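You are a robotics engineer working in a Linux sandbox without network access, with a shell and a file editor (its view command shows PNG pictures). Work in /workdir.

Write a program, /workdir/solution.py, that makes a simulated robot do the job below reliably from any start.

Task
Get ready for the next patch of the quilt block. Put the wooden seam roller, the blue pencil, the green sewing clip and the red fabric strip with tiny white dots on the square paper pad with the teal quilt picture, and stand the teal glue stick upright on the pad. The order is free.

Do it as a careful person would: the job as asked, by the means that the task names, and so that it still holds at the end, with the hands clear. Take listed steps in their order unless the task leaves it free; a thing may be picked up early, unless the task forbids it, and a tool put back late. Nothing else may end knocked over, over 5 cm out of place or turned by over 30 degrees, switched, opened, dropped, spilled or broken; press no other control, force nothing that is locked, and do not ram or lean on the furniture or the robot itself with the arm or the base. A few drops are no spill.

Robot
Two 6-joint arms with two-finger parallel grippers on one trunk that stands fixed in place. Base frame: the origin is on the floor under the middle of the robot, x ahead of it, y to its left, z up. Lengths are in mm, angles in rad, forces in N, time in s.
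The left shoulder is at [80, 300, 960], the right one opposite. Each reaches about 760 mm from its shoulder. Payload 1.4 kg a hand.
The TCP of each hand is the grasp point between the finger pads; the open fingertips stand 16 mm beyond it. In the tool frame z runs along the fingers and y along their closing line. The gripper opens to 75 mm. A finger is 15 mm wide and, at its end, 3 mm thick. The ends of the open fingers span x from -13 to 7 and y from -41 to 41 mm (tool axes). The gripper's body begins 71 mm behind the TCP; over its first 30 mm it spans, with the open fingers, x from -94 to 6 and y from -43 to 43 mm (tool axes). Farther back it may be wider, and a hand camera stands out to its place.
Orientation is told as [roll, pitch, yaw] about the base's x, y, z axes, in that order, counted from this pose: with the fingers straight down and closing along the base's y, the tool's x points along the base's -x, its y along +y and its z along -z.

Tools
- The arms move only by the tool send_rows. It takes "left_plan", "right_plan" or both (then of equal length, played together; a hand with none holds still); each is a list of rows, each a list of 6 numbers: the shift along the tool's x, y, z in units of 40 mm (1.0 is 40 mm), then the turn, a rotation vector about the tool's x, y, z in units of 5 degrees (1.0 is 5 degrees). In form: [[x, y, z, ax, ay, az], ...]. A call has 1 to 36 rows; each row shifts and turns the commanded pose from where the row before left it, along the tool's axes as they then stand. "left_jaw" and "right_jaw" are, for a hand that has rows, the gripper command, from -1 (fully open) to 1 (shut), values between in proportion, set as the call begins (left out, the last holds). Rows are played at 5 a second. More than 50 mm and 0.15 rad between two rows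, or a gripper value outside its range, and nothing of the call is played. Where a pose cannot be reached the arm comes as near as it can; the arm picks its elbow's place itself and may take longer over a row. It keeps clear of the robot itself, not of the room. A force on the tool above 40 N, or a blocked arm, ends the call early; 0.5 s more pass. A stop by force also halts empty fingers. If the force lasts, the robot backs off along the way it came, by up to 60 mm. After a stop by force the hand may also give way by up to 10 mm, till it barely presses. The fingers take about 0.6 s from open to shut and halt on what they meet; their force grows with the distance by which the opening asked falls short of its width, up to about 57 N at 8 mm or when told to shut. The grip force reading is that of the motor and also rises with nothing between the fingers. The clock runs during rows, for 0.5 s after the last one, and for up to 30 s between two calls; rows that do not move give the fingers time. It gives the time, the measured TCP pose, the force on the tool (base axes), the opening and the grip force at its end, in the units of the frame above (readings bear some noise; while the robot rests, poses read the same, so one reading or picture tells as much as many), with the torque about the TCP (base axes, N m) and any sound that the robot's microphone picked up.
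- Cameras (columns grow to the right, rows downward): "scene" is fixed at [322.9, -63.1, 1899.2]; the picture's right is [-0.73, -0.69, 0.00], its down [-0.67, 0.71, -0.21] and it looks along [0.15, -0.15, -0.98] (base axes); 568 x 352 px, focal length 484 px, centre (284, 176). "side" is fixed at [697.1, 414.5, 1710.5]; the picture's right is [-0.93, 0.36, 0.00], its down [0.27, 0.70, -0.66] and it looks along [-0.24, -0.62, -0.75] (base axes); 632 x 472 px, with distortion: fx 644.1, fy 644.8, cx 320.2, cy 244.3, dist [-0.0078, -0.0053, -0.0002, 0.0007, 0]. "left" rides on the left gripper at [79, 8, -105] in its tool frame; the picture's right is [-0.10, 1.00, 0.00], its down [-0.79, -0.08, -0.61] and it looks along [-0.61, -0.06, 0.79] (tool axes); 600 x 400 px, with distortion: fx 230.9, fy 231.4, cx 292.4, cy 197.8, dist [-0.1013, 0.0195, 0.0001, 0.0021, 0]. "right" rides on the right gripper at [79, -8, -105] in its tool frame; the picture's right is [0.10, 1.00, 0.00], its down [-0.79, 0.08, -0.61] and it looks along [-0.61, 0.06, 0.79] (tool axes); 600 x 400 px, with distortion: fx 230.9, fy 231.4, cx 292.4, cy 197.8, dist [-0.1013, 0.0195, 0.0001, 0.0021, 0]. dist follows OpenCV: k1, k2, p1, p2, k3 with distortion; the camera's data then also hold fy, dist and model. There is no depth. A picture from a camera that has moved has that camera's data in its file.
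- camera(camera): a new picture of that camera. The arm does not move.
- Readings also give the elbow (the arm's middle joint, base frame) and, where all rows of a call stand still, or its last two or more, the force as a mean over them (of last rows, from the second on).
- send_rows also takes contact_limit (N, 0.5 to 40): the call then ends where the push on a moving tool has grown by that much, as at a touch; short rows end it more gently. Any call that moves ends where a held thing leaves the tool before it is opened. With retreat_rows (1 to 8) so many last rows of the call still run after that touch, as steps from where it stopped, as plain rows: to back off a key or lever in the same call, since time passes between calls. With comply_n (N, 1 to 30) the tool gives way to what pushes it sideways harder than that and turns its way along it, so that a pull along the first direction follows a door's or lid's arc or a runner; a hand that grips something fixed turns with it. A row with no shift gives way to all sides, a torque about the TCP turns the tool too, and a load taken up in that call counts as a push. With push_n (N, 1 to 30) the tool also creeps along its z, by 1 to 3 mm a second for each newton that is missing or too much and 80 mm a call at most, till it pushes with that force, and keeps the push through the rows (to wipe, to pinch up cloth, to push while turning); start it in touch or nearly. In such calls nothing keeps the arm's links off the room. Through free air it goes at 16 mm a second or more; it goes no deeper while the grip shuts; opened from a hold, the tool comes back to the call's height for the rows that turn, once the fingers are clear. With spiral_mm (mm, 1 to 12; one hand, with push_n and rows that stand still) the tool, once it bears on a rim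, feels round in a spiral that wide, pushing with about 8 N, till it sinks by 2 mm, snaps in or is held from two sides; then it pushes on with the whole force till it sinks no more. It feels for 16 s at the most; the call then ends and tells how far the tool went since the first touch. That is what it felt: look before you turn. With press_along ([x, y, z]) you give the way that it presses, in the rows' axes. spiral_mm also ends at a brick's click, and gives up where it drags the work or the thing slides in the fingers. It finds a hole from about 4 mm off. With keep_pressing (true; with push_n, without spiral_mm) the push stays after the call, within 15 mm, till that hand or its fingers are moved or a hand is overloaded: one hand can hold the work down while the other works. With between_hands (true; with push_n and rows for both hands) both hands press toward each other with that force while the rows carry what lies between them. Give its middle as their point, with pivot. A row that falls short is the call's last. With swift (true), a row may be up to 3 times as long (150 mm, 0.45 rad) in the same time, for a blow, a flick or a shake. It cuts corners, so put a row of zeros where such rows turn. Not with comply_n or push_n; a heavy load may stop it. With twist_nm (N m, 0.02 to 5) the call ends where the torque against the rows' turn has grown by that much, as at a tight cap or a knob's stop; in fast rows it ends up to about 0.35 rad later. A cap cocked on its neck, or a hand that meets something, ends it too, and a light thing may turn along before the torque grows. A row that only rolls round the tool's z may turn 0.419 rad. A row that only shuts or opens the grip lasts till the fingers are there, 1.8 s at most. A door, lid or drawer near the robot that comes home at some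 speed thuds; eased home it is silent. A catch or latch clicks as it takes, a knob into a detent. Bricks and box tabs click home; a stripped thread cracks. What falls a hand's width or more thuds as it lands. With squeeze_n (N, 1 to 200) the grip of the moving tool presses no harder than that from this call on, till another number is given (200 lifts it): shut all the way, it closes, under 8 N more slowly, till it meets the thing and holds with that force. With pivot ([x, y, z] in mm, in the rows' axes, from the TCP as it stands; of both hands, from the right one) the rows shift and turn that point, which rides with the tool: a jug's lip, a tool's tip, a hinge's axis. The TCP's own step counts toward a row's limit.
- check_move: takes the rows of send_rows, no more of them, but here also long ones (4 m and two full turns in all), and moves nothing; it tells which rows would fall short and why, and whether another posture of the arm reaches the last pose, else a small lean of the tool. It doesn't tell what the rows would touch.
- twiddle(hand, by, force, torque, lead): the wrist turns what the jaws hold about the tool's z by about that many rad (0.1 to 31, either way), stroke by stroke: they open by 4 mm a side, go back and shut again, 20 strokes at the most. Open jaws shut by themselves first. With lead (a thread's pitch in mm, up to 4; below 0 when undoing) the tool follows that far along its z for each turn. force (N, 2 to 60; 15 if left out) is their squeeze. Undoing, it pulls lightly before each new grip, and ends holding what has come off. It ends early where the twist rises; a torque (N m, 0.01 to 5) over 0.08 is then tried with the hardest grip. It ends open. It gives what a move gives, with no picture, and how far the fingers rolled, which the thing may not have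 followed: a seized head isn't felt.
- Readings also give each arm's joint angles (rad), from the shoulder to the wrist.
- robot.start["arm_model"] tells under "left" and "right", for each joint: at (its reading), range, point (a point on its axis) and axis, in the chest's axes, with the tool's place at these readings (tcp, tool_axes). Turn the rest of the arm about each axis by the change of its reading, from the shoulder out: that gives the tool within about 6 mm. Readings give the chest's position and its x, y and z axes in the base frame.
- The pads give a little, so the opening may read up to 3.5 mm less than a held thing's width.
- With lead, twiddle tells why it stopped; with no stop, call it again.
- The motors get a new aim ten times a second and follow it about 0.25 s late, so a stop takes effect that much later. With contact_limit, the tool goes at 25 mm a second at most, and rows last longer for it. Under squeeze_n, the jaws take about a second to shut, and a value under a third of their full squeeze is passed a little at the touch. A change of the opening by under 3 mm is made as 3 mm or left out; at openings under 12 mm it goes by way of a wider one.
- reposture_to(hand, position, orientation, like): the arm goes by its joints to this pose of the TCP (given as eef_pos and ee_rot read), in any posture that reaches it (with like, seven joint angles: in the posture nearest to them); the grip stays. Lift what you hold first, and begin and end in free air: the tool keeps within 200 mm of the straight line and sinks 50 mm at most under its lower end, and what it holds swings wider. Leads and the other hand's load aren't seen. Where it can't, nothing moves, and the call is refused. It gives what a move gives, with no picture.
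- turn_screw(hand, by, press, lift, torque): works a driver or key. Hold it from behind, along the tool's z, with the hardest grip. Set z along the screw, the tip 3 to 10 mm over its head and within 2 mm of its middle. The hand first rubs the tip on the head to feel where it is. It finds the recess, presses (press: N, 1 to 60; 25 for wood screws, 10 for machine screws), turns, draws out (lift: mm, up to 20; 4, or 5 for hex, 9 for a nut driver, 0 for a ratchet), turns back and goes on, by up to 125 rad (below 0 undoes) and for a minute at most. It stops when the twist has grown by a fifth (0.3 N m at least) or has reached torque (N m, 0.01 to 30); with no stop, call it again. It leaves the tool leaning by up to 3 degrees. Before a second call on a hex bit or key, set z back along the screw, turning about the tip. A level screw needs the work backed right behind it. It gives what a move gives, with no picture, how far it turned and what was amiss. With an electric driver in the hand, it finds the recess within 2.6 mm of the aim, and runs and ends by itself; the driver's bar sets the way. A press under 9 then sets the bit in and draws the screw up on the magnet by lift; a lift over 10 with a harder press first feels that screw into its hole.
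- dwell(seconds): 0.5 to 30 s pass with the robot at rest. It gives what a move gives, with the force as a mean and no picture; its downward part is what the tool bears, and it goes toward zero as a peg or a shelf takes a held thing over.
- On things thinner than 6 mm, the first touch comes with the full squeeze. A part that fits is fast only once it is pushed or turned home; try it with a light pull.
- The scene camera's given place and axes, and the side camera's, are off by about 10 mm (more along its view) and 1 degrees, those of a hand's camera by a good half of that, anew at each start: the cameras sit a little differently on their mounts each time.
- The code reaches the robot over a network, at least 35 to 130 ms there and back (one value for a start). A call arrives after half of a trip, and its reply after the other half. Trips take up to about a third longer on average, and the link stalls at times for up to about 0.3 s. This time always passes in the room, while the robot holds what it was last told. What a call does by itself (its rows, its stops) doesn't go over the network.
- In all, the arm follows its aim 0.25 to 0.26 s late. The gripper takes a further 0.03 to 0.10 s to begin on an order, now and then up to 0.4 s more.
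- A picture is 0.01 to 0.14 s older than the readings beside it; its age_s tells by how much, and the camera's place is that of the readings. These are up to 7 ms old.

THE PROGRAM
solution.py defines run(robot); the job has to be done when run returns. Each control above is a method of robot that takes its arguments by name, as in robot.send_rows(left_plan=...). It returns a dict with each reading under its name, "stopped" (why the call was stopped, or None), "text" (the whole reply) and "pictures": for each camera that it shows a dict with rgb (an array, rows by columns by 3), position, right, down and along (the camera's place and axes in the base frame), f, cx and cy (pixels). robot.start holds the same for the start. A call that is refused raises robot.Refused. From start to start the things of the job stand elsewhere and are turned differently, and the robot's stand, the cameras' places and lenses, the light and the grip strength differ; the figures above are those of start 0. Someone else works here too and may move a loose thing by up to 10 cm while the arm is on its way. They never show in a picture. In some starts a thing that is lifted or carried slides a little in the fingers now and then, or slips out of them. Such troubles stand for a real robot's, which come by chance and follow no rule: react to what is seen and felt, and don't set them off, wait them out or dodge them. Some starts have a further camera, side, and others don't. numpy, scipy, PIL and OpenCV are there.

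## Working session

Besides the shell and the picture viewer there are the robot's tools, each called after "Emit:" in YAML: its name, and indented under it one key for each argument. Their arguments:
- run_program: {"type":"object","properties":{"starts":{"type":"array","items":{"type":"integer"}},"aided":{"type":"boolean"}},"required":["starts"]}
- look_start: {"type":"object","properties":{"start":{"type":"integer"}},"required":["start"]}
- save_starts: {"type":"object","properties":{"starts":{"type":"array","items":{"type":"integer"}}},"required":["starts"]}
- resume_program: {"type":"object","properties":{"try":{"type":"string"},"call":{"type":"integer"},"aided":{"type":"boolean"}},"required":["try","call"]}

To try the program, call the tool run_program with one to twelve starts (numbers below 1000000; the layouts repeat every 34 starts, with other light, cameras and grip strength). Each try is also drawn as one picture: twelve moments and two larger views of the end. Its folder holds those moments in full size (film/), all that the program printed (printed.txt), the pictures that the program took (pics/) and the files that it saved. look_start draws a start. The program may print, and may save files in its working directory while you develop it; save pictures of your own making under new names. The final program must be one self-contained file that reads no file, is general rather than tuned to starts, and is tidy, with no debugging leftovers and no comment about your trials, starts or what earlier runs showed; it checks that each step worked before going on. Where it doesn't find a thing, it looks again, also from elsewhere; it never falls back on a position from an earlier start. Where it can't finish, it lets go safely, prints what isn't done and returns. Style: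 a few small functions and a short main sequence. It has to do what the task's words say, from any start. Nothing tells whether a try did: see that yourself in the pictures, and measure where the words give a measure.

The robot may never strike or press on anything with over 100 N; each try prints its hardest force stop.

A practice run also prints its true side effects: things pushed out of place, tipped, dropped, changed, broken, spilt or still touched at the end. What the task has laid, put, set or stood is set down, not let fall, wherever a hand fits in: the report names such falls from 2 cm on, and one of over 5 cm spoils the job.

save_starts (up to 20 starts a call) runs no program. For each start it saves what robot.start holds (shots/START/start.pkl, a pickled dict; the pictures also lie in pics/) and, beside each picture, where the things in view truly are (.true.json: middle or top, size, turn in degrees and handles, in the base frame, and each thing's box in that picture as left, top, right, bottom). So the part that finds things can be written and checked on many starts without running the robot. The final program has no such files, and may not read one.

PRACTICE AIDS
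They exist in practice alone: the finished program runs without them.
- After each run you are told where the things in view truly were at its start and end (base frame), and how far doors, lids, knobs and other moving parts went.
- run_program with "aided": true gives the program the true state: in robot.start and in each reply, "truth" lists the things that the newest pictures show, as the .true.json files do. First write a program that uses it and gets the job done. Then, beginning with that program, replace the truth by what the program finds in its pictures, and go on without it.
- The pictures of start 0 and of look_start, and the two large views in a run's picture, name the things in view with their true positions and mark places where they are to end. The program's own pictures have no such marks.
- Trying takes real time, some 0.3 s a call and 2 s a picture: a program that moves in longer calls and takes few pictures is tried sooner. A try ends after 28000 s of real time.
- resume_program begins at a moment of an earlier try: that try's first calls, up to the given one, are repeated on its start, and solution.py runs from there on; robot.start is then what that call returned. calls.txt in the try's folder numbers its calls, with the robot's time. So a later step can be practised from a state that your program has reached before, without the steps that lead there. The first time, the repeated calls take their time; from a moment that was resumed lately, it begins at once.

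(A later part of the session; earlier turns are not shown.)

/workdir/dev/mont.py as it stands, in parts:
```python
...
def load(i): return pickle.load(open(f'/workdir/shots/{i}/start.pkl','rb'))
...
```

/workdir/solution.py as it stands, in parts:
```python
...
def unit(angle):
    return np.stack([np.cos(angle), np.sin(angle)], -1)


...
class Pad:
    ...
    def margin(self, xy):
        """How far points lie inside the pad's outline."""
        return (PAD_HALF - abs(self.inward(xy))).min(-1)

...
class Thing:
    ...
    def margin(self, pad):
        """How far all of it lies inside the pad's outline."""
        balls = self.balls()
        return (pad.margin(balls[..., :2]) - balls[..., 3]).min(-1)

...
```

Emit:
run_program:
  starts: [359,360,361,362,363,364,365,366,367,369,370,373]

```text
start 359: the program ran to its end; ended at 447 s after 199 calls; force stops 0; side effects: none; picture: runs/036_start359/film.png
truly, at the start (base frame, mm): dotted fabric strip middle [539.0, 74.0, 902.0], its own corners [[490.0, 98.0, 900.0], [496.0, 62.0, 900.0], [588.0, 52.0, 900.0], [582.0, 89.0, 900.0]], 100% lying open; foundation paper pad middle [422.0, 229.0, 903.0], turned -170.0 degrees; seam roller middle [400.0, 474.0, 911.0], turned -140.0 degrees; pencil middle [356.0, -95.0, 904.0], turned 38.0 degrees; sewing clip middle [440.0, 33.0, 904.0], turned 67.0 degrees; glue stick middle [610.0, 220.0, 942.0], turned -90.0 degrees; seam roller wheel middle [352.0, 434.0, 915.0], turned to 9.5 degrees (shut 0.0, open 360.0); glue stick cap middle [610.0, 220.0, 982.0], turned -90.0 degrees; green clip jaw middle [440.0, 34.0, 908.0], turned to -0.0 degrees (shut 0.0, open 36.0); wound bobbin middle [628.0, -423.0, 912.0], turned -90.0 degrees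; spare bobbin middle [628.0, -387.0, 912.0], turned -90.0 degrees; spare bobbin middle [668.0, -423.0, 912.0], turned -90.0 degrees
truly, at the end (base frame, mm): dotted fabric strip middle [371.0, 240.0, 910.0], its own corners [[380.0, 268.0, 915.0], [364.0, 237.0, 907.0], [389.0, 198.0, 907.0], [404.0, 233.0, 908.0]], 82% lying open; foundation paper pad middle [429.0, 232.0, 903.0], turned -170.0 degrees; seam roller middle [483.0, 241.0, 918.0], turned 117.0 degrees; pencil middle [426.0, 240.0, 911.0], turned -52.0 degrees; sewing clip middle [435.0, 169.0, 911.0], turned 176.0 degrees; glue stick middle [382.0, 163.0, 947.0], turned -9.0 degrees; seam roller wheel middle [455.0, 296.0, 922.0], turned to 9.6 degrees (shut 0.0, open 360.0); iron cord middle [619.0, 715.0, 921.0]; glue stick cap middle [382.0, 163.0, 987.0], turned -9.0 degrees; wound bobbin middle [628.0, -423.0, 912.0], turned -90.0 degrees; spare bobbin middle [628.0, -387.0, 912.0], turned -90.0 degrees
truly, parts that move: seam roller wheel turns from 0 (shut) to 360 (open) degrees: 9.5 at the start, 9.1 to 9.6 on the way, 9.6 at the end; green clip jaw turns from 0 (shut) to 36 (open) degrees: -0 at the start, -0 to -0 on the way, -0 at the end; iron heat dial turns from 0 (shut) to 210 (open) degrees: 0 at the start, 0 to 0 on the way, 0 at the end; stitch length dial turns from -60 (shut) to 60 (open) degrees: -60 at the start, -60 to -60 on the way, -60 at the end; speed slider slides from 0 (shut) to 40 (open) mm: 0 at the start, 0 to 0 on the way, 0 at the end; iron steam button slides from 0 (shut) to 4 (open) mm: -0 at the start, -0 to -0 on the way, -0 at the end; presser foot lever turns from 0 (shut) to 50 (open) degrees: 49.4 at the start, 49.4 to 49.4 on the way, 49.4 at the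 end; bobbin cover slides from 0 (shut) to 45 (open) mm: 0 at the start, 0 to 0 on the way, 0 at the end
All five things are on the pad.

start 360: the program ran to its end; ended at 425 s after 191 calls; force stops 0; side effects: none; picture: runs/036_start360/film.png
truly, at the start (base frame, mm): dotted fabric strip middle [539.0, 74.0, 902.0], its own corners [[490.0, 98.0, 900.0], [496.0, 62.0, 900.0], [588.0, 52.0, 900.0], [582.0, 89.0, 900.0]], 100% lying open; foundation paper pad middle [372.0, 246.0, 903.0], turned -88.0 degrees; seam roller middle [428.0, 536.0, 911.0], turned -91.0 degrees; pencil middle [442.0, -94.0, 904.0], turned 0.0 degrees; sewing clip middle [354.0, 121.0, 904.0], turned -36.0 degrees; glue stick middle [610.0, 220.0, 942.0], turned -90.0 degrees; seam roller wheel middle [426.0, 474.0, 915.0], turned to 9.5 degrees (shut 0.0, open 360.0); spare bobbin middle [628.0, -387.0, 912.0], turned -90.0 degrees; wound bobbin middle [628.0, -423.0, 912.0], turned -90.0 degrees; green clip jaw middle [355.0, 120.0, 908.0], turned to -0.0 degrees (shut 0.0, open 36.0); wound bobbin middle [668.0, -387.0, 912.0], turned -90.0 degrees; bobbin tray middle [670.0, -405.0, 908.0], turned -90.0 degrees; spare bobbin middle [668.0, -423.0, 912.0], turned -90.0 degrees; wound bobbin middle [708.0, -387.0, 912.0], turned -90.0 degrees; seam allowance ruler middle [673.0, -95.0, 904.0], turned -4.0 degrees; glue stick cap middle [610.0, 220.0, 982.0], turned -90.0 degrees
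truly, at the end (base frame, mm): dotted fabric strip middle [397.0, 267.0, 910.0], its own corners [[350.0, 257.0, 907.0], [372.0, 231.0, 907.0], [446.0, 282.0, 907.0], [416.0, 305.0, 907.0]], 100% lying open; foundation paper pad middle [366.0, 249.0, 903.0], turned -88.0 degrees; seam roller middle [308.0, 250.0, 918.0], turned 95.0 degrees; pencil middle [362.0, 189.0, 911.0], turned 17.0 degrees; sewing clip middle [352.0, 300.0, 911.0], turned 62.0 degrees; glue stick middle [353.0, 208.0, 947.0], turned -118.0 degrees; seam roller wheel middle [302.0, 312.0, 922.0], turned to 11.4 degrees (shut 0.0, open 360.0); green clip jaw middle [353.0, 301.0, 915.0], turned to -0.0 degrees (shut 0.0, open 36.0); glue stick cap middle [353.0, 208.0, 987.0], turned -118.0 degrees; iron cord middle [619.0, 715.0, 921.0]; wound bobbin middle [628.0, -423.0, 912.0], turned -90.0 degrees; spare bobbin middle [628.0, -387.0, 912.0], turned -90.0 degrees
truly, parts that move: seam roller wheel turns from 0 (shut) to 360 (open) degrees: 9.5 at the start, 9.5 to 11.4 on the way, 11.4 at the end; green clip jaw turns from 0 (shut) to 36 (open) degrees: -0 at the start, -0 to -0 on the way, -0 at the end; iron heat dial turns from 0 (shut) to 210 (open) degrees: 0 at the start, 0 to 0 on the way, 0 at the end; sewing machine power switch turns from -14 (shut) to 14 (open) degrees: 14 at the start, 14 to 14 on the way, 14 at the end; speed slider slides from 0 (shut) to 40 (open) mm: 0 at the start, 0 to 0 on the way, 0 at the end; stitch length dial turns from -60 (shut) to 60 (open) degrees: -60 at the start, -60 to -60 on the way, -60 at the end; iron steam button slides from 0 (shut) to 4 (open) mm: -0 at the start, -0 to -0 on the way, -0 at the end; iron spray button slides from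 0 (shut) to 4 (open) mm: -0 at the start, -0 to -0 on the way, -0 at the end
All five things are on the pad.

start 361: the program ran to its end; ended at 445 s after 184 calls; force stops 0; side effects: none; picture: runs/036_start361/film.png
truly, at the start (base frame, mm): dotted fabric strip middle [539.0, -226.0, 902.0], its own corners [[490.0, -202.0, 900.0], [496.0, -238.0, 900.0], [588.0, -248.0, 900.0], [582.0, -211.0, 900.0]], 100% lying open; foundation paper pad middle [398.0, -59.0, 903.0], turned -90.0 degrees; seam roller middle [479.0, 154.0, 911.0], turned 110.0 degrees; pencil middle [445.0, -334.0, 904.0], turned 17.0 degrees; sewing clip middle [335.0, -176.0, 904.0], turned 13.0 degrees; glue stick middle [610.0, -80.0, 942.0], turned -90.0 degrees; seam roller wheel middle [459.0, 212.0, 915.0], turned to 9.5 degrees (shut 0.0, open 360.0); green clip jaw middle [336.0, -176.0, 908.0], turned to -0.0 degrees (shut 0.0, open 36.0); iron cord middle [619.0, 415.0, 921.0]
truly, at the end (base frame, mm): dotted fabric strip middle [369.0, -80.0, 908.0], its own corners [[335.0, -121.0, 907.0], [372.0, -125.0, 908.0], [403.0, -41.0, 907.0], [366.0, -36.0, 908.0]], 100% lying open; foundation paper pad middle [393.0, -65.0, 903.0], turned -91.0 degrees; seam roller middle [447.0, -74.0, 918.0], turned 103.0 degrees; pencil middle [323.0, -64.0, 911.0], turned 89.0 degrees; sewing clip middle [407.0, -122.0, 911.0], turned -45.0 degrees; glue stick middle [357.0, -9.0, 947.0], turned -92.0 degrees; iron cord middle [619.0, 415.0, 921.0]; spare bobbin middle [628.0, -687.0, 912.0], turned -90.0 degrees
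truly, parts that move: seam roller wheel turns from 0 (shut) to 360 (open) degrees: 9.5 at the start, 7.9 to 9.5 on the way, 8.9 at the end; green clip jaw turns from 0 (shut) to 36 (open) degrees: -0 at the start, -0 to -0 on the way, -0 at the end; iron heat dial turns from 0 (shut) to 210 (open) degrees: 0 at the start, 0 to 0 on the way, 0 at the end; thread tension dial turns from -90 (shut) to 90 (open) degrees: -0 at the start, -0 to -0 on the way, -0 at the end; presser foot lever turns from 0 (shut) to 50 (open) degrees: 49.4 at the start, 49.4 to 49.4 on the way, 49.4 at the end; bobbin cover slides from 0 (shut) to 45 (open) mm: 0 at the start, 0 to 0 on the way, 0 at the end; presser foot slides from 0 (shut) to 9 (open) mm: 8.9 at the start, 8.9 to 8.9 on the way, 8.9 at the end; sewing machine power switch turns from -14 (shut) to 14 (open) degrees: 14 at the start, 14 to 14 on the way, 14 at the end
All five things are on the pad.

start 362: the program ran to its end; ended at 476 s after 212 calls; force stops 0; side effects: none; picture: runs/036_start362/film.png
truly, at the start (base frame, mm): dotted fabric strip middle [539.0, -126.0, 902.0], its own corners [[490.0, -102.0, 900.0], [496.0, -138.0, 900.0], [588.0, -148.0, 900.0], [582.0, -111.0, 900.0]], 100% lying open; foundation paper pad middle [367.0, 87.0, 903.0], turned -179.0 degrees; seam roller middle [474.0, 330.0, 911.0], turned -74.0 degrees; pencil middle [496.0, -288.0, 904.0], turned 160.0 degrees; sewing clip middle [376.0, -130.0, 904.0], turned 11.0 degrees; glue stick middle [610.0, 20.0, 942.0], turned -90.0 degrees; seam roller wheel middle [491.0, 270.0, 915.0], turned to 9.5 degrees (shut 0.0, open 360.0); green clip jaw middle [377.0, -130.0, 908.0], turned to -0.0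 degrees (shut 0.0, open 36.0); iron cord middle [619.0, 515.0, 921.0]; glue stick cap middle [610.0, 20.0, 982.0], turned -90.0 degrees; spare bobbin middle [628.0, -587.0, 912.0], turned -90.0 degrees
truly, at the end (base frame, mm): dotted fabric strip middle [388.0, 26.0, 910.0], its own corners [[335.0, 35.0, 907.0], [350.0, 4.0, 907.0], [439.0, 17.0, 907.0], [424.0, 50.0, 907.0]], 97% lying open; foundation paper pad middle [362.0, 92.0, 903.0], turned -179.0 degrees; seam roller middle [368.0, 142.0, 918.0], turned -177.0 degrees; pencil middle [369.0, 70.0, 911.0], turned -149.0 degrees; sewing clip middle [307.0, 82.0, 911.0], turned 76.0 degrees; glue stick middle [351.0, 101.0, 947.0], turned -138.0 degrees; iron cord middle [619.0, 515.0, 921.0]; spare bobbin middle [628.0, -587.0, 912.0], turned -90.0 degrees; wound bobbin middle [628.0, -623.0, 912.0], turned -90.0 degrees
truly, parts that move: seam roller wheel turns from 0 (shut) to 360 (open) degrees: 9.5 at the start, -353.5 to 9.5 on the way, -351.7 at the end; green clip jaw turns from 0 (shut) to 36 (open) degrees: -0 at the start, -0 to -0 on the way, -0 at the end; iron heat dial turns from 0 (shut) to 210 (open) degrees: 0 at the start, 0 to 0 on the way, 0 at the end; sewing machine power switch turns from -14 (shut) to 14 (open) degrees: 14 at the start, 14 to 14 on the way, 14 at the end; speed slider slides from 0 (shut) to 40 (open) mm: 0 at the start, 0 to 0 on the way, 0 at the end; thread tension dial turns from -90 (shut) to 90 (open) degrees: -0 at the start, -0 to -0 on the way, -0 at the end; presser foot lever turns from 0 (shut) to 50 (open) degrees: 49.4 at the start, 49.4 to 49.4 on the way, 49.4 at the end; bobbin cover slides from 0 (shut) to 45 (open) mm: 0 at the start, 0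 to 0 on the way, 0 at the end
All five things are on the pad.

start 363: the program ran to its end; ended at 416 s after 188 calls; force stops 0; side effects: none; picture: runs/036_start363/film.png
truly, at the start (base frame, mm): dotted fabric strip middle [539.0, -226.0, 902.0], its own corners [[490.0, -202.0, 900.0], [496.0, -238.0, 900.0], [588.0, -248.0, 900.0], [582.0, -211.0, 900.0]], 100% lying open; foundation paper pad middle [470.0, -70.0, 903.0], turned -90.0 degrees; seam roller middle [425.0, 91.0, 911.0], turned -47.0 degrees; pencil middle [466.0, -313.0, 904.0], turned 32.0 degrees; sewing clip middle [377.0, -199.0, 904.0], turned 31.0 degrees; glue stick middle [610.0, -80.0, 942.0], turned -90.0 degrees; green clip jaw middle [378.0, -198.0, 908.0], turned to -0.0 degrees (shut 0.0, open 36.0); seam roller wheel middle [467.0, 46.0, 915.0], turned to 9.5 degrees (shut 0.0, open 360.0); iron cord middle [619.0, 415.0, 921.0]
truly, at the end (base frame, mm): dotted fabric strip middle [529.0, -48.0, 909.0], its own corners [[518.0, -101.0, 907.0], [550.0, -87.0, 907.0], [540.0, 3.0, 907.0], [505.0, -10.0, 907.0]], 100% lying open; foundation paper pad middle [469.0, -70.0, 903.0], turned -90.0 degrees; seam roller middle [458.0, -60.0, 918.0], turned -59.0 degrees; pencil middle [415.0, -77.0, 911.0], turned 105.0 degrees; sewing clip middle [516.0, -128.0, 911.0], turned 60.0 degrees; glue stick middle [471.0, -12.0, 947.0], turned -90.0 degrees; spare bobbin middle [628.0, -687.0, 912.0], turned -90.0 degrees; wound bobbin middle [628.0, -723.0, 912.0], turned -90.0 degrees; iron cord middle [619.0, 415.0, 921.0]
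truly, parts that move: green clip jaw turns from 0 (shut) to 36 (open) degrees: -0 at the start, -0 to 0.1 on the way, -0 at the end; seam roller wheel turns from 0 (shut) to 360 (open) degrees: 9.5 at the start, 6.6 to 10.4 on the way, 9.6 at the end; iron heat dial turns from 0 (shut) to 210 (open) degrees: 0 at the start, 0 to 0 on the way, 0 at the end; thread tension dial turns from -90 (shut) to 90 (open) degrees: -0 at the start, -0 to -0 on the way, -0 at the end; bobbin cover slides from 0 (shut) to 45 (open) mm: 0 at the start, 0 to 0 on the way, 0 at the end; presser foot lever turns from 0 (shut) to 50 (open) degrees: 49.4 at the start, 49.4 to 49.4 on the way, 49.4 at the end; iron steam button slides from 0 (shut) to 4 (open) mm: -0 at the start, -0 to -0 on the way, -0 at the end; sewing machine power switch turns from -14 (shut) to 14 (open) degrees: 14 at the start, 14 to 14 on the way, 14 at the end
All five things are on the pad.

start 364: the program ran to its end; ended at 426 s after 192 calls; force stops 0; side effects: none; picture: runs/036_start364/film.png
truly, at the start (base frame, mm): dotted fabric strip middle [589.0, -276.0, 902.0], its own corners [[540.0, -252.0, 900.0], [546.0, -288.0, 900.0], [638.0, -298.0, 900.0], [632.0, -261.0, 900.0]], 100% lying open; foundation paper pad middle [447.0, -112.0, 903.0], turned -157.0 degrees; seam roller middle [488.0, 92.0, 911.0], turned 152.0 degrees; pencil middle [532.0, -434.0, 904.0], turned -79.0 degrees; sewing clip middle [449.0, -294.0, 904.0], turned 5.0 degrees; glue stick middle [660.0, -130.0, 942.0], turned -90.0 degrees; green clip jaw middle [450.0, -294.0, 908.0], turned to -0.0 degrees (shut 0.0, open 36.0); seam roller wheel middle [433.0, 121.0, 915.0], turned to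 9.5 degrees (shut 0.0, open 360.0); iron cord middle [669.0, 365.0, 921.0]; glue stick cap middle [660.0, -130.0, 982.0], turned -90.0 degrees; pale dotted fabric strip middle [733.0, -267.0, 903.0], its own corners [[680.0, -233.0, 903.0], [678.0, -270.0, 903.0], [787.0, -298.0, 903.0], [788.0, -261.0, 903.0]], 100% lying open; pale flowered fabric strip middle [735.0, -271.0, 904.0], its own corners [[678.0, -244.0, 904.0], [681.0, -281.0, 903.0], [792.0, -295.0, 903.0], [789.0, -258.0, 903.0]], 100% lying open; dark striped fabric strip middle [733.0, -351.0, 903.0], its own corners [[666.0, -317.0, 903.0], [665.0, -354.0, 903.0], [800.0, -382.0, 904.0], [801.0, -345.0, 904.0]], 100% lying open; plain fabric strip middle [736.0, -275.0, 905.0], its own corners [[678.0, -251.0, 907.0], [682.0, -286.0, 903.0], [794.0, -298.0, 903.0], [790.0, -261.0, 904.0]], 100% lying open; dark leafy fabric strip middle [734.0, -356.0, 905.0], its own corners [[668.0, -321.0, 904.0], [666.0, -357.0, 903.0], [800.0, -388.0, 903.0], [802.0, -352.0, 905.0]], 100% lying open; seam allowance ruler middle [723.0, -445.0, 904.0], turned -4.0 degrees
truly, at the end (base frame, mm): dotted fabric strip middle [483.0, -73.0, 909.0], its own corners [[431.0, -81.0, 907.0], [456.0, -108.0, 907.0], [534.0, -66.0, 906.0], [510.0, -37.0, 907.0]], 100% lying open; foundation paper pad middle [445.0, -107.0, 903.0], turned -158.0 degrees; seam roller middle [422.0, -57.0, 918.0], turned -156.0 degrees; pencil middle [451.0, -139.0, 911.0], turned -6.0 degrees; sewing clip middle [417.0, -178.0, 911.0], turned 53.0 degrees; glue stick middle [506.0, -111.0, 947.0], turned -24.0 degrees
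truly, parts that move: green clip jaw turns from 0 (shut) to 36 (open) degrees: -0 at the start, -0 to -0 on the way, -0 at the end; seam roller wheel turns from 0 (shut) to 360 (open) degrees: 9.5 at the start, 9.5 to 11.3 on the way, 10.5 at the end; iron heat dial turns from 0 (shut) to 210 (open) degrees: 0 at the start, 0 to 0 on the way, 0 at the end; thread take-up lever turns from 0 (shut) to 48 (open) degrees: 0.2 at the start, 0.2 to 0.2 on the way, 0.2 at the end; presser foot lever turns from 0 (shut) to 50 (open) degrees: 49.4 at the start, 49.4 to 49.4 on the way, 49.4 at the end; bobbin cover slides from 0 (shut) to 45 (open) mm: 0 at the start, 0 to 0 on the way, 0 at the end; needle bar slides from 0 (shut) to 24 (open) mm: 0.1 at the start, 0.1 to 0.1 on the way, 0.1 at the end; presser foot slides from 0 (shut) to 9 (open) mm: 8.9 at the start, 8.9 to 8.9 on the way, 8.9 at the end
All five things are on the pad.

start 365: the program ran to its end; ended at 431 s after 191 calls; force stops 0; side effects: none; picture: runs/036_start365/film.png
truly, at the start (base frame, mm): dotted fabric strip middle [539.0, -226.0, 902.0], its own corners [[490.0, -202.0, 900.0], [496.0, -238.0, 900.0], [588.0, -248.0, 900.0], [582.0, -211.0, 900.0]], 100% lying open; foundation paper pad middle [457.0, -85.0, 903.0], turned 174.0 degrees; seam roller middle [455.0, 152.0, 911.0], turned 107.0 degrees; pencil middle [482.0, -353.0, 904.0], turned 67.0 degrees; sewing clip middle [347.0, -266.0, 904.0], turned -117.0 degrees; glue stick middle [610.0, -80.0, 942.0], turned -90.0 degrees; seam roller wheel middle [437.0, 211.0, 915.0], turned to 9.5 degrees (shut 0.0, open 360.0); green clip jaw middle [346.0, -267.0, 908.0], turned to -0.0 degrees (shut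 0.0, open 36.0); iron cord middle [619.0, 415.0, 921.0]
truly, at the end (base frame, mm): dotted fabric strip middle [502.0, -21.0, 913.0], its own corners [[459.0, -15.0, 907.0], [475.0, -41.0, 907.0], [545.0, -33.0, 922.0], [531.0, -28.0, 907.0]], 69% lying open; foundation paper pad middle [457.0, -89.0, 903.0], turned 175.0 degrees; seam roller middle [466.0, -91.0, 918.0], turned 145.0 degrees; pencil middle [459.0, -136.0, 911.0], turned -21.0 degrees; sewing clip middle [396.0, -144.0, 911.0], turned 175.0 degrees; glue stick middle [507.0, -65.0, 947.0], turned -5.0 degrees; iron cord middle [619.0, 415.0, 921.0]; spare bobbin middle [628.0, -687.0, 912.0], turned -90.0 degrees; wound bobbin middle [628.0, -723.0, 912.0], turned -90.0 degrees
truly, parts that move: seam roller wheel turns from 0 (shut) to 360 (open) degrees: 9.5 at the start, 0.6 to 9.9 on the way, 0.6 at the end; green clip jaw turns from 0 (shut) to 36 (open) degrees: -0 at the start, -0 to -0 on the way, -0 at the end; iron heat dial turns from 0 (shut) to 210 (open) degrees: 0 at the start, 0 to 0 on the way, 0 at the end; thread tension dial turns from -90 (shut) to 90 (open) degrees: -0 at the start, -0 to -0 on the way, -0 at the end; presser foot lever turns from 0 (shut) to 50 (open) degrees: 49.4 at the start, 49.4 to 49.4 on the way, 49.4 at the end; bobbin cover slides from 0 (shut) to 45 (open) mm: 0 at the start, 0 to 0 on the way, 0 at the end; presser foot slides from 0 (shut) to 9 (open) mm: 8.9 at the start, 8.9 to 8.9 on the way, 8.9 at the end; sewing machine power switch turns from -14 (shut) to 14 (open) degrees: 14 at the start, 14 to 14 on the way, 14 at the end
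All five things are on the pad.

start 366: the program ran to its end; ended at 411 s after 189 calls; force stops 0; side effects: none; picture: runs/036_start366/film.png
truly, at the start (base frame, mm): dotted fabric strip middle [539.0, -226.0, 902.0], its own corners [[490.0, -202.0, 900.0], [496.0, -238.0, 900.0], [588.0, -248.0, 900.0], [582.0, -211.0, 900.0]], 100% lying open; foundation paper pad middle [470.0, -70.0, 903.0], turned -90.0 degrees; seam roller middle [515.0, 103.0, 911.0], turned 98.0 degrees; pencil middle [482.0, -412.0, 904.0], turned 75.0 degrees; glue stick middle [610.0, -80.0, 942.0], turned -90.0 degrees; seam roller wheel middle [506.0, 165.0, 915.0], turned to 9.5 degrees (shut 0.0, open 360.0); green clip jaw middle [489.0, -290.0, 908.0], turned to -0.0 degrees (shut 0.0, open 36.0); iron cord middle [619.0, 415.0, 921.0]
truly, at the end (base frame, mm): dotted fabric strip middle [503.0, -136.0, 910.0], its own corners [[451.0, -124.0, 907.0], [464.0, -155.0, 907.0], [553.0, -148.0, 907.0], [539.0, -114.0, 907.0]], 100% lying open; foundation paper pad middle [472.0, -73.0, 903.0], turned -90.0 degrees; seam roller middle [471.0, -25.0, 918.0], turned 180.0 degrees; pencil middle [476.0, -67.0, 911.0], turned -163.0 degrees; sewing clip middle [420.0, -126.0, 911.0], turned 89.0 degrees; glue stick middle [517.0, -86.0, 947.0], turned -116.0 degrees; iron cord middle [619.0, 415.0, 921.0]; spare bobbin middle [628.0, -687.0, 912.0], turned -90.0 degrees; wound bobbin middle [628.0, -723.0, 912.0], turned -90.0 degrees
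truly, parts that move: seam roller wheel turns from 0 (shut) to 360 (open) degrees: 9.5 at the start, 9.1 to 9.6 on the way, 9.5 at the end; green clip jaw turns from 0 (shut) to 36 (open) degrees: -0 at the start, -0 to -0 on the way, -0 at the end; iron heat dial turns from 0 (shut) to 210 (open) degrees: 0 at the start, 0 to 0 on the way, 0 at the end; iron steam button slides from 0 (shut) to 4 (open) mm: -0 at the start, -0 to -0 on the way, -0 at the end; thread tension dial turns from -90 (shut) to 90 (open) degrees: -0 at the start, -0 to -0 on the way, -0 at the end; thread take-up lever turns from 0 (shut) to 48 (open) degrees: 0.2 at the start, 0.2 to 0.2 on the way, 0.2 at the end; bobbin cover slides from 0 (shut) to 45 (open) mm: 0 at the start, 0 to 0 on the way, 0 at the end; presser foot slides from 0 (shut) to 9 (open) mm: 8.9 at the start, 8.9 to 8.9 on the way, 8.9 at the end
All five things are on the pad.

start 367: the program ran to its end; ended at 460 s after 206 calls; force stops 0; side effects: none; picture: runs/036_start367/film.png
truly, at the start (base frame, mm): dotted fabric strip middle [539.0, 74.0, 902.0], its own corners [[490.0, 98.0, 900.0], [496.0, 62.0, 900.0], [588.0, 52.0, 900.0], [582.0, 89.0, 900.0]], 100% lying open; foundation paper pad middle [485.0, 222.0, 903.0], turned -176.0 degrees; seam roller middle [520.0, 403.0, 911.0], turned -79.0 degrees; pencil middle [485.0, -117.0, 904.0], turned 1.0 degrees; sewing clip middle [376.0, 73.0, 904.0], turned -117.0 degrees; glue stick middle [610.0, 220.0, 942.0], turned -90.0 degrees; seam roller wheel middle [531.0, 343.0, 915.0], turned to 9.5 degrees (shut 0.0, open 360.0); green clip jaw middle [375.0, 72.0, 908.0], turned to -0.0 degrees (shut 0.0, open 36.0);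 glue stick cap middle [610.0, 220.0, 982.0], turned -90.0 degrees; wound bobbin middle [628.0, -423.0, 912.0], turned -90.0 degrees; spare bobbin middle [628.0, -387.0, 912.0], turned -90.0 degrees
truly, at the end (base frame, mm): dotted fabric strip middle [511.0, 280.0, 911.0], its own corners [[460.0, 276.0, 907.0], [483.0, 249.0, 907.0], [559.0, 291.0, 918.0], [540.0, 282.0, 907.0]], 85% lying open; foundation paper pad middle [486.0, 224.0, 903.0], turned -176.0 degrees; seam roller middle [487.0, 164.0, 918.0], turned 169.0 degrees; pencil middle [487.0, 216.0, 911.0], turned -33.0 degrees; sewing clip middle [546.0, 231.0, 911.0], turned -11.0 degrees; glue stick middle [439.0, 282.0, 947.0], turned -76.0 degrees; glue stick cap middle [439.0, 282.0, 987.0], turned -76.0 degrees; iron cord middle [619.0, 715.0, 921.0]; wound bobbin middle [628.0, -423.0, 912.0], turned -90.0 degrees
truly, parts that move: seam roller wheel turns from 0 (shut) to 360 (open) degrees: 9.5 at the start, 8.2 to 9.8 on the way, 9.8 at the end; green clip jaw turns from 0 (shut) to 36 (open) degrees: -0 at the start, -0 to -0 on the way, -0 at the end; iron heat dial turns from 0 (shut) to 210 (open) degrees: 0 at the start, 0 to 0 on the way, 0 at the end; sewing machine power switch turns from -14 (shut) to 14 (open) degrees: 14 at the start, 14 to 14 on the way, 14 at the end; stitch length dial turns from -60 (shut) to 60 (open) degrees: -60 at the start, -60 to -60 on the way, -60 at the end; speed slider slides from 0 (shut) to 40 (open) mm: 0 at the start, 0 to 0 on the way, 0 at the end; iron steam button slides from 0 (shut) to 4 (open) mm: -0 at the start, -0 to -0 on the way, -0 at the end; iron spray button slides from 0 (shut) to 4 (open) mm: -0 at the start, -0 to -0 on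 the way, -0 at the end
All five things are on the pad.

start 369: the program ran to its end; ended at 413 s after 186 calls; force stops 0; side effects: none; picture: runs/036_start369/film.png
truly, at the start (base frame, mm): dotted fabric strip middle [589.0, -376.0, 902.0], its own corners [[540.0, -352.0, 900.0], [546.0, -388.0, 900.0], [638.0, -398.0, 900.0], [632.0, -361.0, 900.0]], 100% lying open; foundation paper pad middle [475.0, -212.0, 903.0], turned -178.0 degrees; seam roller middle [516.0, 70.0, 911.0], turned -118.0 degrees; pencil middle [452.0, -391.0, 904.0], turned -48.0 degrees; sewing clip middle [539.0, -448.0, 904.0], turned 118.0 degrees; glue stick middle [660.0, -230.0, 942.0], turned -90.0 degrees; green clip jaw middle [538.0, -447.0, 908.0], turned to -0.0 degrees (shut 0.0, open 36.0); seam roller wheel middle [487.0, 15.0, 915.0], turned to 9.5 degrees (shut 0.0, open 360.0); iron cord middle [669.0, 265.0, 921.0]; glue stick cap middle [660.0, -230.0, 982.0], turned -90.0 degrees; pale dotted fabric strip middle [733.0, -367.0, 903.0], its own corners [[680.0, -333.0, 903.0], [678.0, -370.0, 903.0], [787.0, -398.0, 903.0], [788.0, -361.0, 903.0]], 100% lying open; pale flowered fabric strip middle [735.0, -371.0, 904.0], its own corners [[678.0, -344.0, 904.0], [681.0, -381.0, 903.0], [792.0, -395.0, 903.0], [789.0, -358.0, 903.0]], 100% lying open; plain fabric strip middle [736.0, -375.0, 905.0], its own corners [[678.0, -351.0, 907.0], [682.0, -386.0, 903.0], [794.0, -398.0, 903.0], [790.0, -361.0, 904.0]], 100% lying open
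truly, at the end (base frame, mm): dotted fabric strip middle [502.0, -197.0, 910.0], its own corners [[471.0, -156.0, 907.0], [458.0, -189.0, 907.0], [535.0, -236.0, 907.0], [545.0, -200.0, 907.0]], 100% lying open; foundation paper pad middle [475.0, -212.0, 903.0], turned -178.0 degrees; seam roller middle [426.0, -204.0, 918.0], turned -82.0 degrees; pencil middle [473.0, -279.0, 911.0], turned 21.0 degrees; sewing clip middle [476.0, -235.0, 911.0], turned -163.0 degrees; glue stick middle [526.0, -156.0, 947.0], turned -87.0 degrees; seam roller wheel middle [435.0, -265.0, 922.0], turned to 9.9 degrees (shut 0.0, open 360.0); green clip jaw middle [475.0, -236.0, 915.0], turned to -0.0 degrees (shut 0.0, open 36.0)
truly, parts that move: green clip jaw turns from 0 (shut) to 36 (open) degrees: -0 at the start, -0 to -0 on the way, -0 at the end; seam roller wheel turns from 0 (shut) to 360 (open) degrees: 9.5 at the start, 8.8 to 9.9 on the way, 9.9 at the end; iron heat dial turns from 0 (shut) to 210 (open) degrees: 0 at the start, 0 to 0 on the way, 0 at the end; thread tension dial turns from -90 (shut) to 90 (open) degrees: -0 at the start, -0 to -0 on the way, -0 at the end; presser foot lever turns from 0 (shut) to 50 (open) degrees: 49.4 at the start, 49.4 to 49.4 on the way, 49.4 at the end; bobbin cover slides from 0 (shut) to 45 (open) mm: 0 at the start, 0 to 0 on the way, 0 at the end; presser foot slides from 0 (shut) to 9 (open) mm: 8.9 at the start, 8.9 to 8.9 on the way, 8.9 at the end; iron steam button slides from 0 (shut) to 4 (open) mm: -0 at the start, -0 to -0 on the way, -0 at the end
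All five things are on the pad.

start 370: the program ran to its end; ended at 422 s after 191 calls; force stops 0; side effects: none; picture: runs/036_start370/film.png
truly, at the start (base frame, mm): dotted fabric strip middle [539.0, -226.0, 902.0], its own corners [[490.0, -202.0, 900.0], [496.0, -238.0, 900.0], [588.0, -248.0, 900.0], [582.0, -211.0, 900.0]], 100% lying open; foundation paper pad middle [459.0, -76.0, 903.0], turned -162.0 degrees; seam roller middle [432.0, 174.0, 911.0], turned 96.0 degrees; pencil middle [499.0, -380.0, 904.0], turned 155.0 degrees; sewing clip middle [317.0, -230.0, 904.0], turned 13.0 degrees; glue stick middle [610.0, -80.0, 942.0], turned -90.0 degrees; seam roller wheel middle [425.0, 236.0, 915.0], turned to 9.5 degrees (shut 0.0, open 360.0); green clip jaw middle [318.0, -230.0, 908.0], turned to -0.0 degrees (shut 0.0, open 36.0); iron cord middle [619.0, 415.0, 921.0]
truly, at the end (base frame, mm): dotted fabric strip middle [456.0, -81.0, 909.0], its own corners [[469.0, -133.0, 907.0], [492.0, -106.0, 908.0], [447.0, -32.0, 907.0], [421.0, -55.0, 907.0]], 100% lying open; foundation paper pad middle [460.0, -63.0, 903.0], turned -162.0 degrees; seam roller middle [529.0, -70.0, 918.0], turned 122.0 degrees; pencil middle [453.0, 0.0, 911.0], turned -147.0 degrees; sewing clip middle [428.0, -136.0, 911.0], turned -12.0 degrees; glue stick middle [414.0, -100.0, 947.0], turned -87.0 degrees; iron cord middle [619.0, 415.0, 921.0]; spare bobbin middle [628.0, -687.0, 912.0], turned -90.0 degrees; wound bobbin middle [628.0, -723.0, 912.0], turned -90.0 degrees
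truly, parts that move: seam roller wheel turns from 0 (shut) to 360 (open) degrees: 9.5 at the start, -4.4 to 9.5 on the way, -4.4 at the end; green clip jaw turns from 0 (shut) to 36 (open) degrees: -0 at the start, -0 to -0 on the way, -0 at the end; iron heat dial turns from 0 (shut) to 210 (open) degrees: 0 at the start, 0 to 0 on the way, 0 at the end; thread tension dial turns from -90 (shut) to 90 (open) degrees: -0 at the start, -0 to -0 on the way, -0 at the end; thread take-up lever turns from 0 (shut) to 48 (open) degrees: 0.2 at the start, 0.2 to 0.2 on the way, 0.2 at the end; bobbin cover slides from 0 (shut) to 45 (open) mm: 0 at the start, 0 to 0 on the way, 0 at the end; presser foot slides from 0 (shut) to 9 (open) mm: 8.9 at the start, 8.9 to 8.9 on the way, 8.9 at the end; presser foot lever turns from 0 (shut) to 50 (open) degrees: 49.4 at the start, 49.4 to 49.4 on the way, 49.4 at the end
All five things are on the pad.

start 373: the program ran to its end; ended at 471 s after 216 calls; force stops 0; side effects: none; picture: runs/036_start373/film.png
truly, at the start (base frame, mm): dotted fabric strip middle [539.0, -26.0, 902.0], its own corners [[490.0, -2.0, 900.0], [496.0, -38.0, 900.0], [588.0, -48.0, 900.0], [582.0, -11.0, 900.0]], 100% lying open; foundation paper pad middle [440.0, 124.0, 903.0], turned -11.0 degrees; seam roller middle [525.0, 458.0, 911.0], turned -99.0 degrees; pencil middle [470.0, -205.0, 904.0], turned 171.0 degrees; sewing clip middle [512.0, -105.0, 904.0], turned -154.0 degrees; glue stick middle [610.0, 120.0, 942.0], turned -90.0 degrees; seam roller wheel middle [516.0, 396.0, 915.0], turned to 9.5 degrees (shut 0.0, open 360.0); glue stick cap middle [610.0, 120.0, 982.0], turned -90.0 degrees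; spare bobbin middle [628.0, -487.0, 912.0], turned -90.0 degrees; wound bobbin middle [628.0, -523.0, 912.0], turned -90.0 degrees; wound bobbin middle [668.0, -487.0, 912.0], turned -90.0 degrees
truly, at the end (base frame, mm): dotted fabric strip middle [427.0, 171.0, 914.0], its own corners [[376.0, 176.0, 907.0], [390.0, 156.0, 907.0], [478.0, 164.0, 911.0], [462.0, 189.0, 907.0]], 60% lying open; foundation paper pad middle [441.0, 116.0, 903.0], turned -11.0 degrees; seam roller middle [439.0, 104.0, 918.0], turned -175.0 degrees; pencil middle [432.0, 47.0, 911.0], turned 169.0 degrees; sewing clip middle [460.0, 68.0, 911.0], turned -176.0 degrees; glue stick middle [503.0, 158.0, 947.0], turned -61.0 degrees; iron cord middle [619.0, 615.0, 921.0]; wound bobbin middle [628.0, -523.0, 912.0], turned -90.0 degrees; spare bobbin middle [628.0, -487.0, 912.0], turned -90.0 degrees
truly, parts that move: seam roller wheel turns from 0 (shut) to 360 (open) degrees: 9.5 at the start, 9.5 to 10.3 on the way, 10.3 at the end; green clip jaw turns from 0 (shut) to 36 (open) degrees: -0 at the start, -0 to -0 on the way, -0 at the end; iron heat dial turns from 0 (shut) to 210 (open) degrees: 0 at the start, 0 to 0 on the way, 0 at the end; sewing machine power switch turns from -14 (shut) to 14 (open) degrees: 14 at the start, 14 to 14 on the way, 14 at the end; thread tension dial turns from -90 (shut) to 90 (open) degrees: -0 at the start, -0 to -0 on the way, -0 at the end; presser foot lever turns from 0 (shut) to 50 (open) degrees: 49.4 at the start, 49.4 to 49.4 on the way, 49.4 at the end; bobbin cover slides from 0 (shut) to 45 (open) mm: 0 at the start, 0 to 0 on the way, 0 at the end; feed dog slides from -5 (shut) to 5 (open) mm: -0 at the start, -0 to -0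 on the way, -0 at the end
All five things are on the pad.
```

```bash
cd /workdir; export OMP_NUM_THREADS=1 OPENBLAS_NUM_THREADS=1; sed -n 1,22p solution.py; sed -n 105,126p solution.py; sed -n 315,345p solution.py
cat > /tmp/ends4.py <<'E'
import glob, json, numpy as np, cv2, os, re
# start: pad(x,y,yaw), roller, pencil, clip, glue, strip corners
T={
342:((503,274,-80),(495,324,-154),(504,277,-139),(468,211),(575,224),[(495,217),(529,206),(582,274),(549,292)]),
343:((404,203,-136),(441,237,134),(399,185,158),(429,149),(363,243),[(352,183),(332,155),(389,95),(410,116)]),
344:((388,130,16),(436,142,108),(391,138,-64),(348,67),(383,76),[(323,195),(296,174),(328,98),(359,118)]),
346:((405,192,49),(380,227,-131),(399,188,49),(393,140),(412,110),[(412,152),(438,135),(502,198),(467,213)]),
347:((456,118,-13),(511,110,77),(395,135,-107),(445,181),(480,150),[(410,43),(434,49),(453,136),(428,130)]),
349:((443,135,3),(500,142,108),(375,131,93),(401,173),(412,77),[(428,151),(408,122),(473,58),(486,93)]),
350:((455,188,81),(398,194,-96),(440,185,-83),(485,116),(523,231),[(473,250),(449,223),(506,155),(525,186)]),
351:((465,-7,-94),(495,49,176),(408,1,-81),(456,3),(522,-12),[(443,-58),(454,-83),(542,-79),(532,-60)]),
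353:((400,136,-5),(450,127,-95),(333,143,-95),(373,79),(415,193),[(371,105),(400,123),(378,208),(345,190)]),
354:((515,265,97),(515,315,-173),(506,234,31),(470,239),(501,273),[(517,199),(537,181),(616,223),(590,251)]),
355:((450,-69,-167),(424,-15,13),(458,-125,-3),(510,-92),(510,-53),[(378,-68),(397,-99),(483,-72),(464,-40)]),
357:((453,-126,-82),(451,-184,-171),(526,-115,-84),(474,-132),(477,-95),[(403,-146),(437,-142),(454,-54),(418,-57)]),
359:((429,232,-170),(483,241,117),(426,240,-52),(435,169),(382,163),[(380,268),(364,237),(389,198),(404,233)]),
360:((366,249,-88),(308,250,95),(362,189,17),(352,300),(353,208),[(350,257),(372,231),(446,282),(416,305)]),
361:((393,-65,-91),(447,-74,103),(323,-64,89),(407,-122),(357,-9),[(335,-121),(372,-125),(403,-41),(366,-36)]),
362:((362,92,-179),(368,142,-177),(369,70,-149),(307,82),(351,101),[(335,35),(350,4),(439,17),(424,50)]),
363:((469,-70,-90),(458,-60,-59),(415,-77,105),(516,-128),(471,-12),[(518,-101),(550,-87),(540,3),(505,-10)]),
364:((445,-107,-158),(422,-57,-156),(451,-139,-6),(417,-178),(506,-111),[(431,-81),(456,-108),(534,-66),(510,-37)]),
365:((457,-89,175),(466,-91,145),(459,-136,-21),(396,-144),(507,-65),[(459,-15),(475,-41),(545,-33),(531,-28)]),
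366:((472,-73,-90),(471,-25,180),(476,-67,-163),(420,-126),(517,-86),[(451,-124),(464,-155),(553,-148),(539,-114)]),
367:((486,224,-176),(487,164,169),(487,216,-33),(546,231),(439,282),[(460,276),(483,249),(559,291),(540,282)]),
369:((475,-212,-178),(426,-204,-82),(473,-279,21),(476,-235),(526,-156),[(471,-156),(458,-189),(535,-236),(545,-200)]),
370:((460,-63,-162),(529,-70,122),(453,0,-147),(428,-136),(414,-100),[(469,-133),(492,-106),(447,-32),(421,-55)]),
373:((441,116,-11),(439,104,-175),(432,47,169),(460,68),(503,158),[(376,176),(390,156),(478,164),(462,189)]),
}
import sys; sys.path.insert(0,'/workdir')
import solution as S
tiles=[]
for s,(p,r,pe,c,g,st) in T.items():
    pad=S.Pad(np.array(p[:2],float),np.radians(p[2]))
    m=lambda P: float(np.min(pad.margin(np.array(P,float).reshape(-1,2))))
    ends=lambda t,h:[np.array(t[:2])+k*h*S.unit(np.radians(t[2])) for k in(-1,1)]
    d=glob.glob(f'runs/03[56]_start{s}')[0]
    seq=' '.join(os.path.basename(f)[:-4].replace('_scene','S').replace('_left','l').replace('_right','r') for f in sorted(glob.glob(d+'/pics/*.png')) if int(os.path.basename(f)[:3])>55)
    print(s,'middles>=%.0f'%m([r[:2],pe[:2],c,g,np.mean(st,0)]),'roller ends %.0f pencil ends %.0f strip %.0f glue %.0f'%(m(ends(r,77)),m(ends(pe,87)),m(st),m(g)), '|', re.sub(r'[\d ]','',seq))
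    f=sorted(glob.glob(d+'/pics/*_scene.png'))[-1]; J=json.load(open(f[:-3]+'json')); im=cv2.imread(f)
    v=np.array([p[0],p[1],907.])-J['position']; z=v@J['along']; u,w=J['cx']+J['f']*(v@J['right'])/z, J['cy']+J['f']*(v@J['down'])/z
    h=int(J['f']*150/z)
    t=cv2.resize(cv2.getRectSubPix(im,(2*h,2*h),(u,w)),(290,290),interpolation=cv2.INTER_CUBIC)
    cv2.putText(t,str(s),(5,20),0,0.7,(0,0,255),2); tiles.append(t)
cv2.imwrite('/workdir/dev/ends035_zoom.png',np.vstack([np.hstack(tiles[i:i+6]) for i in range(0,24,6)]))
E
python3 /tmp/ends4.py
```

```text
"""Put the seam roller, pencil, sewing clip, dotted strip and glue stick on the paper pad.

The pad's printed cover is the yardstick: it fixes the table frame for the scene camera, and each
arm measures its own joint errors and camera mount against it. Lengths are mm, angles rad.
"""
from dataclasses import dataclass, replace
from itertools import product
from operator import itemgetter

import cv2
import numpy as np
from scipy.optimize import least_squares
from scipy.spatial.transform import Rotation

TABLE, MAT_TOP, PAD_TOP = 900.0, 902.0, 906.7
PAD_HALF = np.array([92.0, 95.0])
UP = np.array([0.0, 0.0, 1.0])
rad = np.radians


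# ---------------------------------------------------------------- geometry

class Pad:
    middle: np.ndarray
    yaw: float

    def outward(self, xy):
        """Cover coordinates to table coordinates."""
        return self.middle + xy @ turn(2, self.yaw)[:2, :2].T

    def inward(self, xy):
        return (xy - self.middle) @ turn(2, self.yaw)[:2, :2]

    def margin(self, xy):
        """How far points lie inside the pad's outline."""
        return (PAD_HALF - abs(self.inward(xy))).min(-1)

    def nudged(self, change):
        return Pad(self.middle + change[:2], self.yaw + change[2])

    def apart(self, other):
        """How far the print lies from that of the pad in another pose."""
        return np.linalg.norm(self.outward(EDGE_POINTS) - other.outward(EDGE_POINTS), axis=1).max()

class Kind:
    """A thing's looks and build. Its x runs along it, and its origin is where it is gripped."""
    name: str
    hue: float          # degrees, of its coloured parts
    hue_span: float
    saturation: float   # the least that counts in full
    parts: list         # corner points of its coloured parts
    balls: np.ndarray   # fill its whole body
    rest: float         # height of its origin when it lies
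    width: tuple        # least and greatest reading of the opening when it is held
    opening: float      # of the fingers as they come down on it


STRIP = Kind("fabric strip", -3, 16, 0.30, [box((-46, 46), (-17, 17), (0, 1))],
             np.r_[beads((-40, -10, 0), (40, -10, 0), 9), beads((-40, 10, 0), (40, 10, 0), 9)], 0.5, (0.5, 9), 50)
CLIP = Kind("sewing clip", 135, 24, 0.16, [np.r_[box([-17], (-5, 5), (8, 10)), box((5, 16), (-5, 5), (-1, 2))]],
            beads((-11, 0, 0), (11, 0, 0), 7), 4, (5, 20), 32)
PENCIL = Kind("pencil", -137, 24, 0.09, [rod((-69, 3.8), (69, 3.8))],
              beads((-82, 0, 0), (82, 0, 0), 4), 4, (3, 11), 28)
ROLLER = Kind("seam roller", 32, 11, 0.22,
              [rod((-72, 8), (-5, 13), (18, 9)), rod((-19, 15), (19, 15))[:, [1, 0, 2]] + [53, 0, 2]],
              np.r_[beads((-61, 0, 0), (25, 0, 0), 13), beads((53, -11, 2), (53, 11, 2), 15)], 12.5, (17, 31), 50)
GLUE = Kind("glue stick", 186, 22, 0.26, [rod((13, 12.5), (47, 12.5))],
            beads((-38, 0, 0), (36, 0, 0), 13), 12.5, (18, 29), 65)
KINDS = STRIP, CLIP, PENCIL, ROLLER, GLUE       # flat things first, so that little is carried over a high one
GLUE_FOOT = 50.0                                # from the glue stick's origin to its foot
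CAP_SEAT = rod((13, 12.5))                      # the end of its cap that its white body hides


@dataclass
class Thing:
342 middles>=30 roller ends 20 pencil ends 19 strip 17 glue 30 | rSSllSlSllSlSllSlSllSlSllSlSSl
343 middles>=22 roller ends 17 pencil ends 6 strip 6 glue 38 | SSllSlSllSlSllSlSllSlSllSlSSl
344 middles>=36 roller ends 16 pencil ends 2 strip 15 glue 44 | SSllSlSrrSrSrrSrSlllSlSllSlSSl
346 middles>=35 roller ends 5 pencil ends -2 strip 24 glue 35 | SSllSlSrrrSrSrrSrSllSlSllSlSSl
347 middles>=29 roller ends 13 pencil ends 5 strip 12 glue 58 | SSrrrSrrSrSllSlSrrSrSllSlSllSlSSl
349 middles>=24 roller ends 15 pencil ends 8 strip 17 glue 39 | SSllSlSrrSrSllSlSllSlSllSlSSl
350 middles>=26 roller ends 12 pencil ends 3 strip 26 glue 35 | rSSllSlSrrSrSllSlSllSlSllSlSSl
351 middles>=31 roller ends -8 pencil ends 3 strip 13 glue 38 | SSrrrSrrSrSrrrSrrSrSrrSrSllSlSrrSrSSl
353 middles>=25 roller ends 13 pencil ends 7 strip 25 glue 37 | SSrrSrSllSlSrrSrSllSlSllSlSSl
354 middles>=35 roller ends 12 pencil ends 3 strip -0 glue 82 | rSSllSlSllSlSllSlSllSlSllSlSSl
355 middles>=30 roller ends 2 pencil ends 4 strip 22 glue 30 | SSrrSrSrrSrSrrSrSlllSllSlSrrSrSSr
357 middles>=21 roller ends 8 pencil ends 4 strip 19 glue 65 | rSSrrSrSrrSrSrrSrSrrSrSrrSrSSrr
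359 middles>=32 roller ends 15 pencil ends 10 strip 29 glue 34 | rSSllllSlSllSlSllSlSllSlSllSlSSl
360 middles>=32 roller ends 12 pencil ends 5 strip 14 glue 51 | rSSllSlSllSlSllSlSllSlSllSlSSl
361 middles>=25 roller ends 9 pencil ends 5 strip 32 glue 37 | SSrrSrSrrSrSrrSrSllSlSrrSrSSr
362 middles>=29 roller ends 8 pencil ends 10 strip 7 glue 81 | SSrrSrSrrSrSrrSrSlllSllSlSllSlSSl
363 middles>=34 roller ends 16 pencil ends 1 strip 14 glue 34 | SSrrSrSrrSrSrrSrSllSlSrrSrSSr
364 middles>=37 roller ends 12 pencil ends 9 strip -6 glue 37 | rSSrrSrSrrSrSrrSrSllSlSrrSrSSr
365 middles>=32 roller ends 16 pencil ends 2 strip 9 glue 44 | SSrrSrSrrSrSrrSrSllSlSrrSrSSr
366 middles>=30 roller ends 17 pencil ends 8 strip 10 glue 50 | SSrrSrSrrSrSrrSrSllSlSrrSrSSr
367 middles>=32 roller ends 14 pencil ends 22 strip 15 glue 34 | rSSllSlSllSlSlllSlllSlSllSlSllSlSSl
369 middles>=28 roller ends 9 pencil ends -0 strip 22 glue 39 | rrSSrrSrSrrSrSrrSrSrrSrSrrSrSSr
370 middles>=29 roller ends -8 pencil ends -5 strip 26 glue 37 | SSrrSrSrrSrSrrSrSllSlSrrSrSSr
373 middles>=26 roller ends 18 pencil ends 1 strip 17 glue 39 | SSrrrSllSlSrrSrSrrSrSllSlSllSlSSl
```

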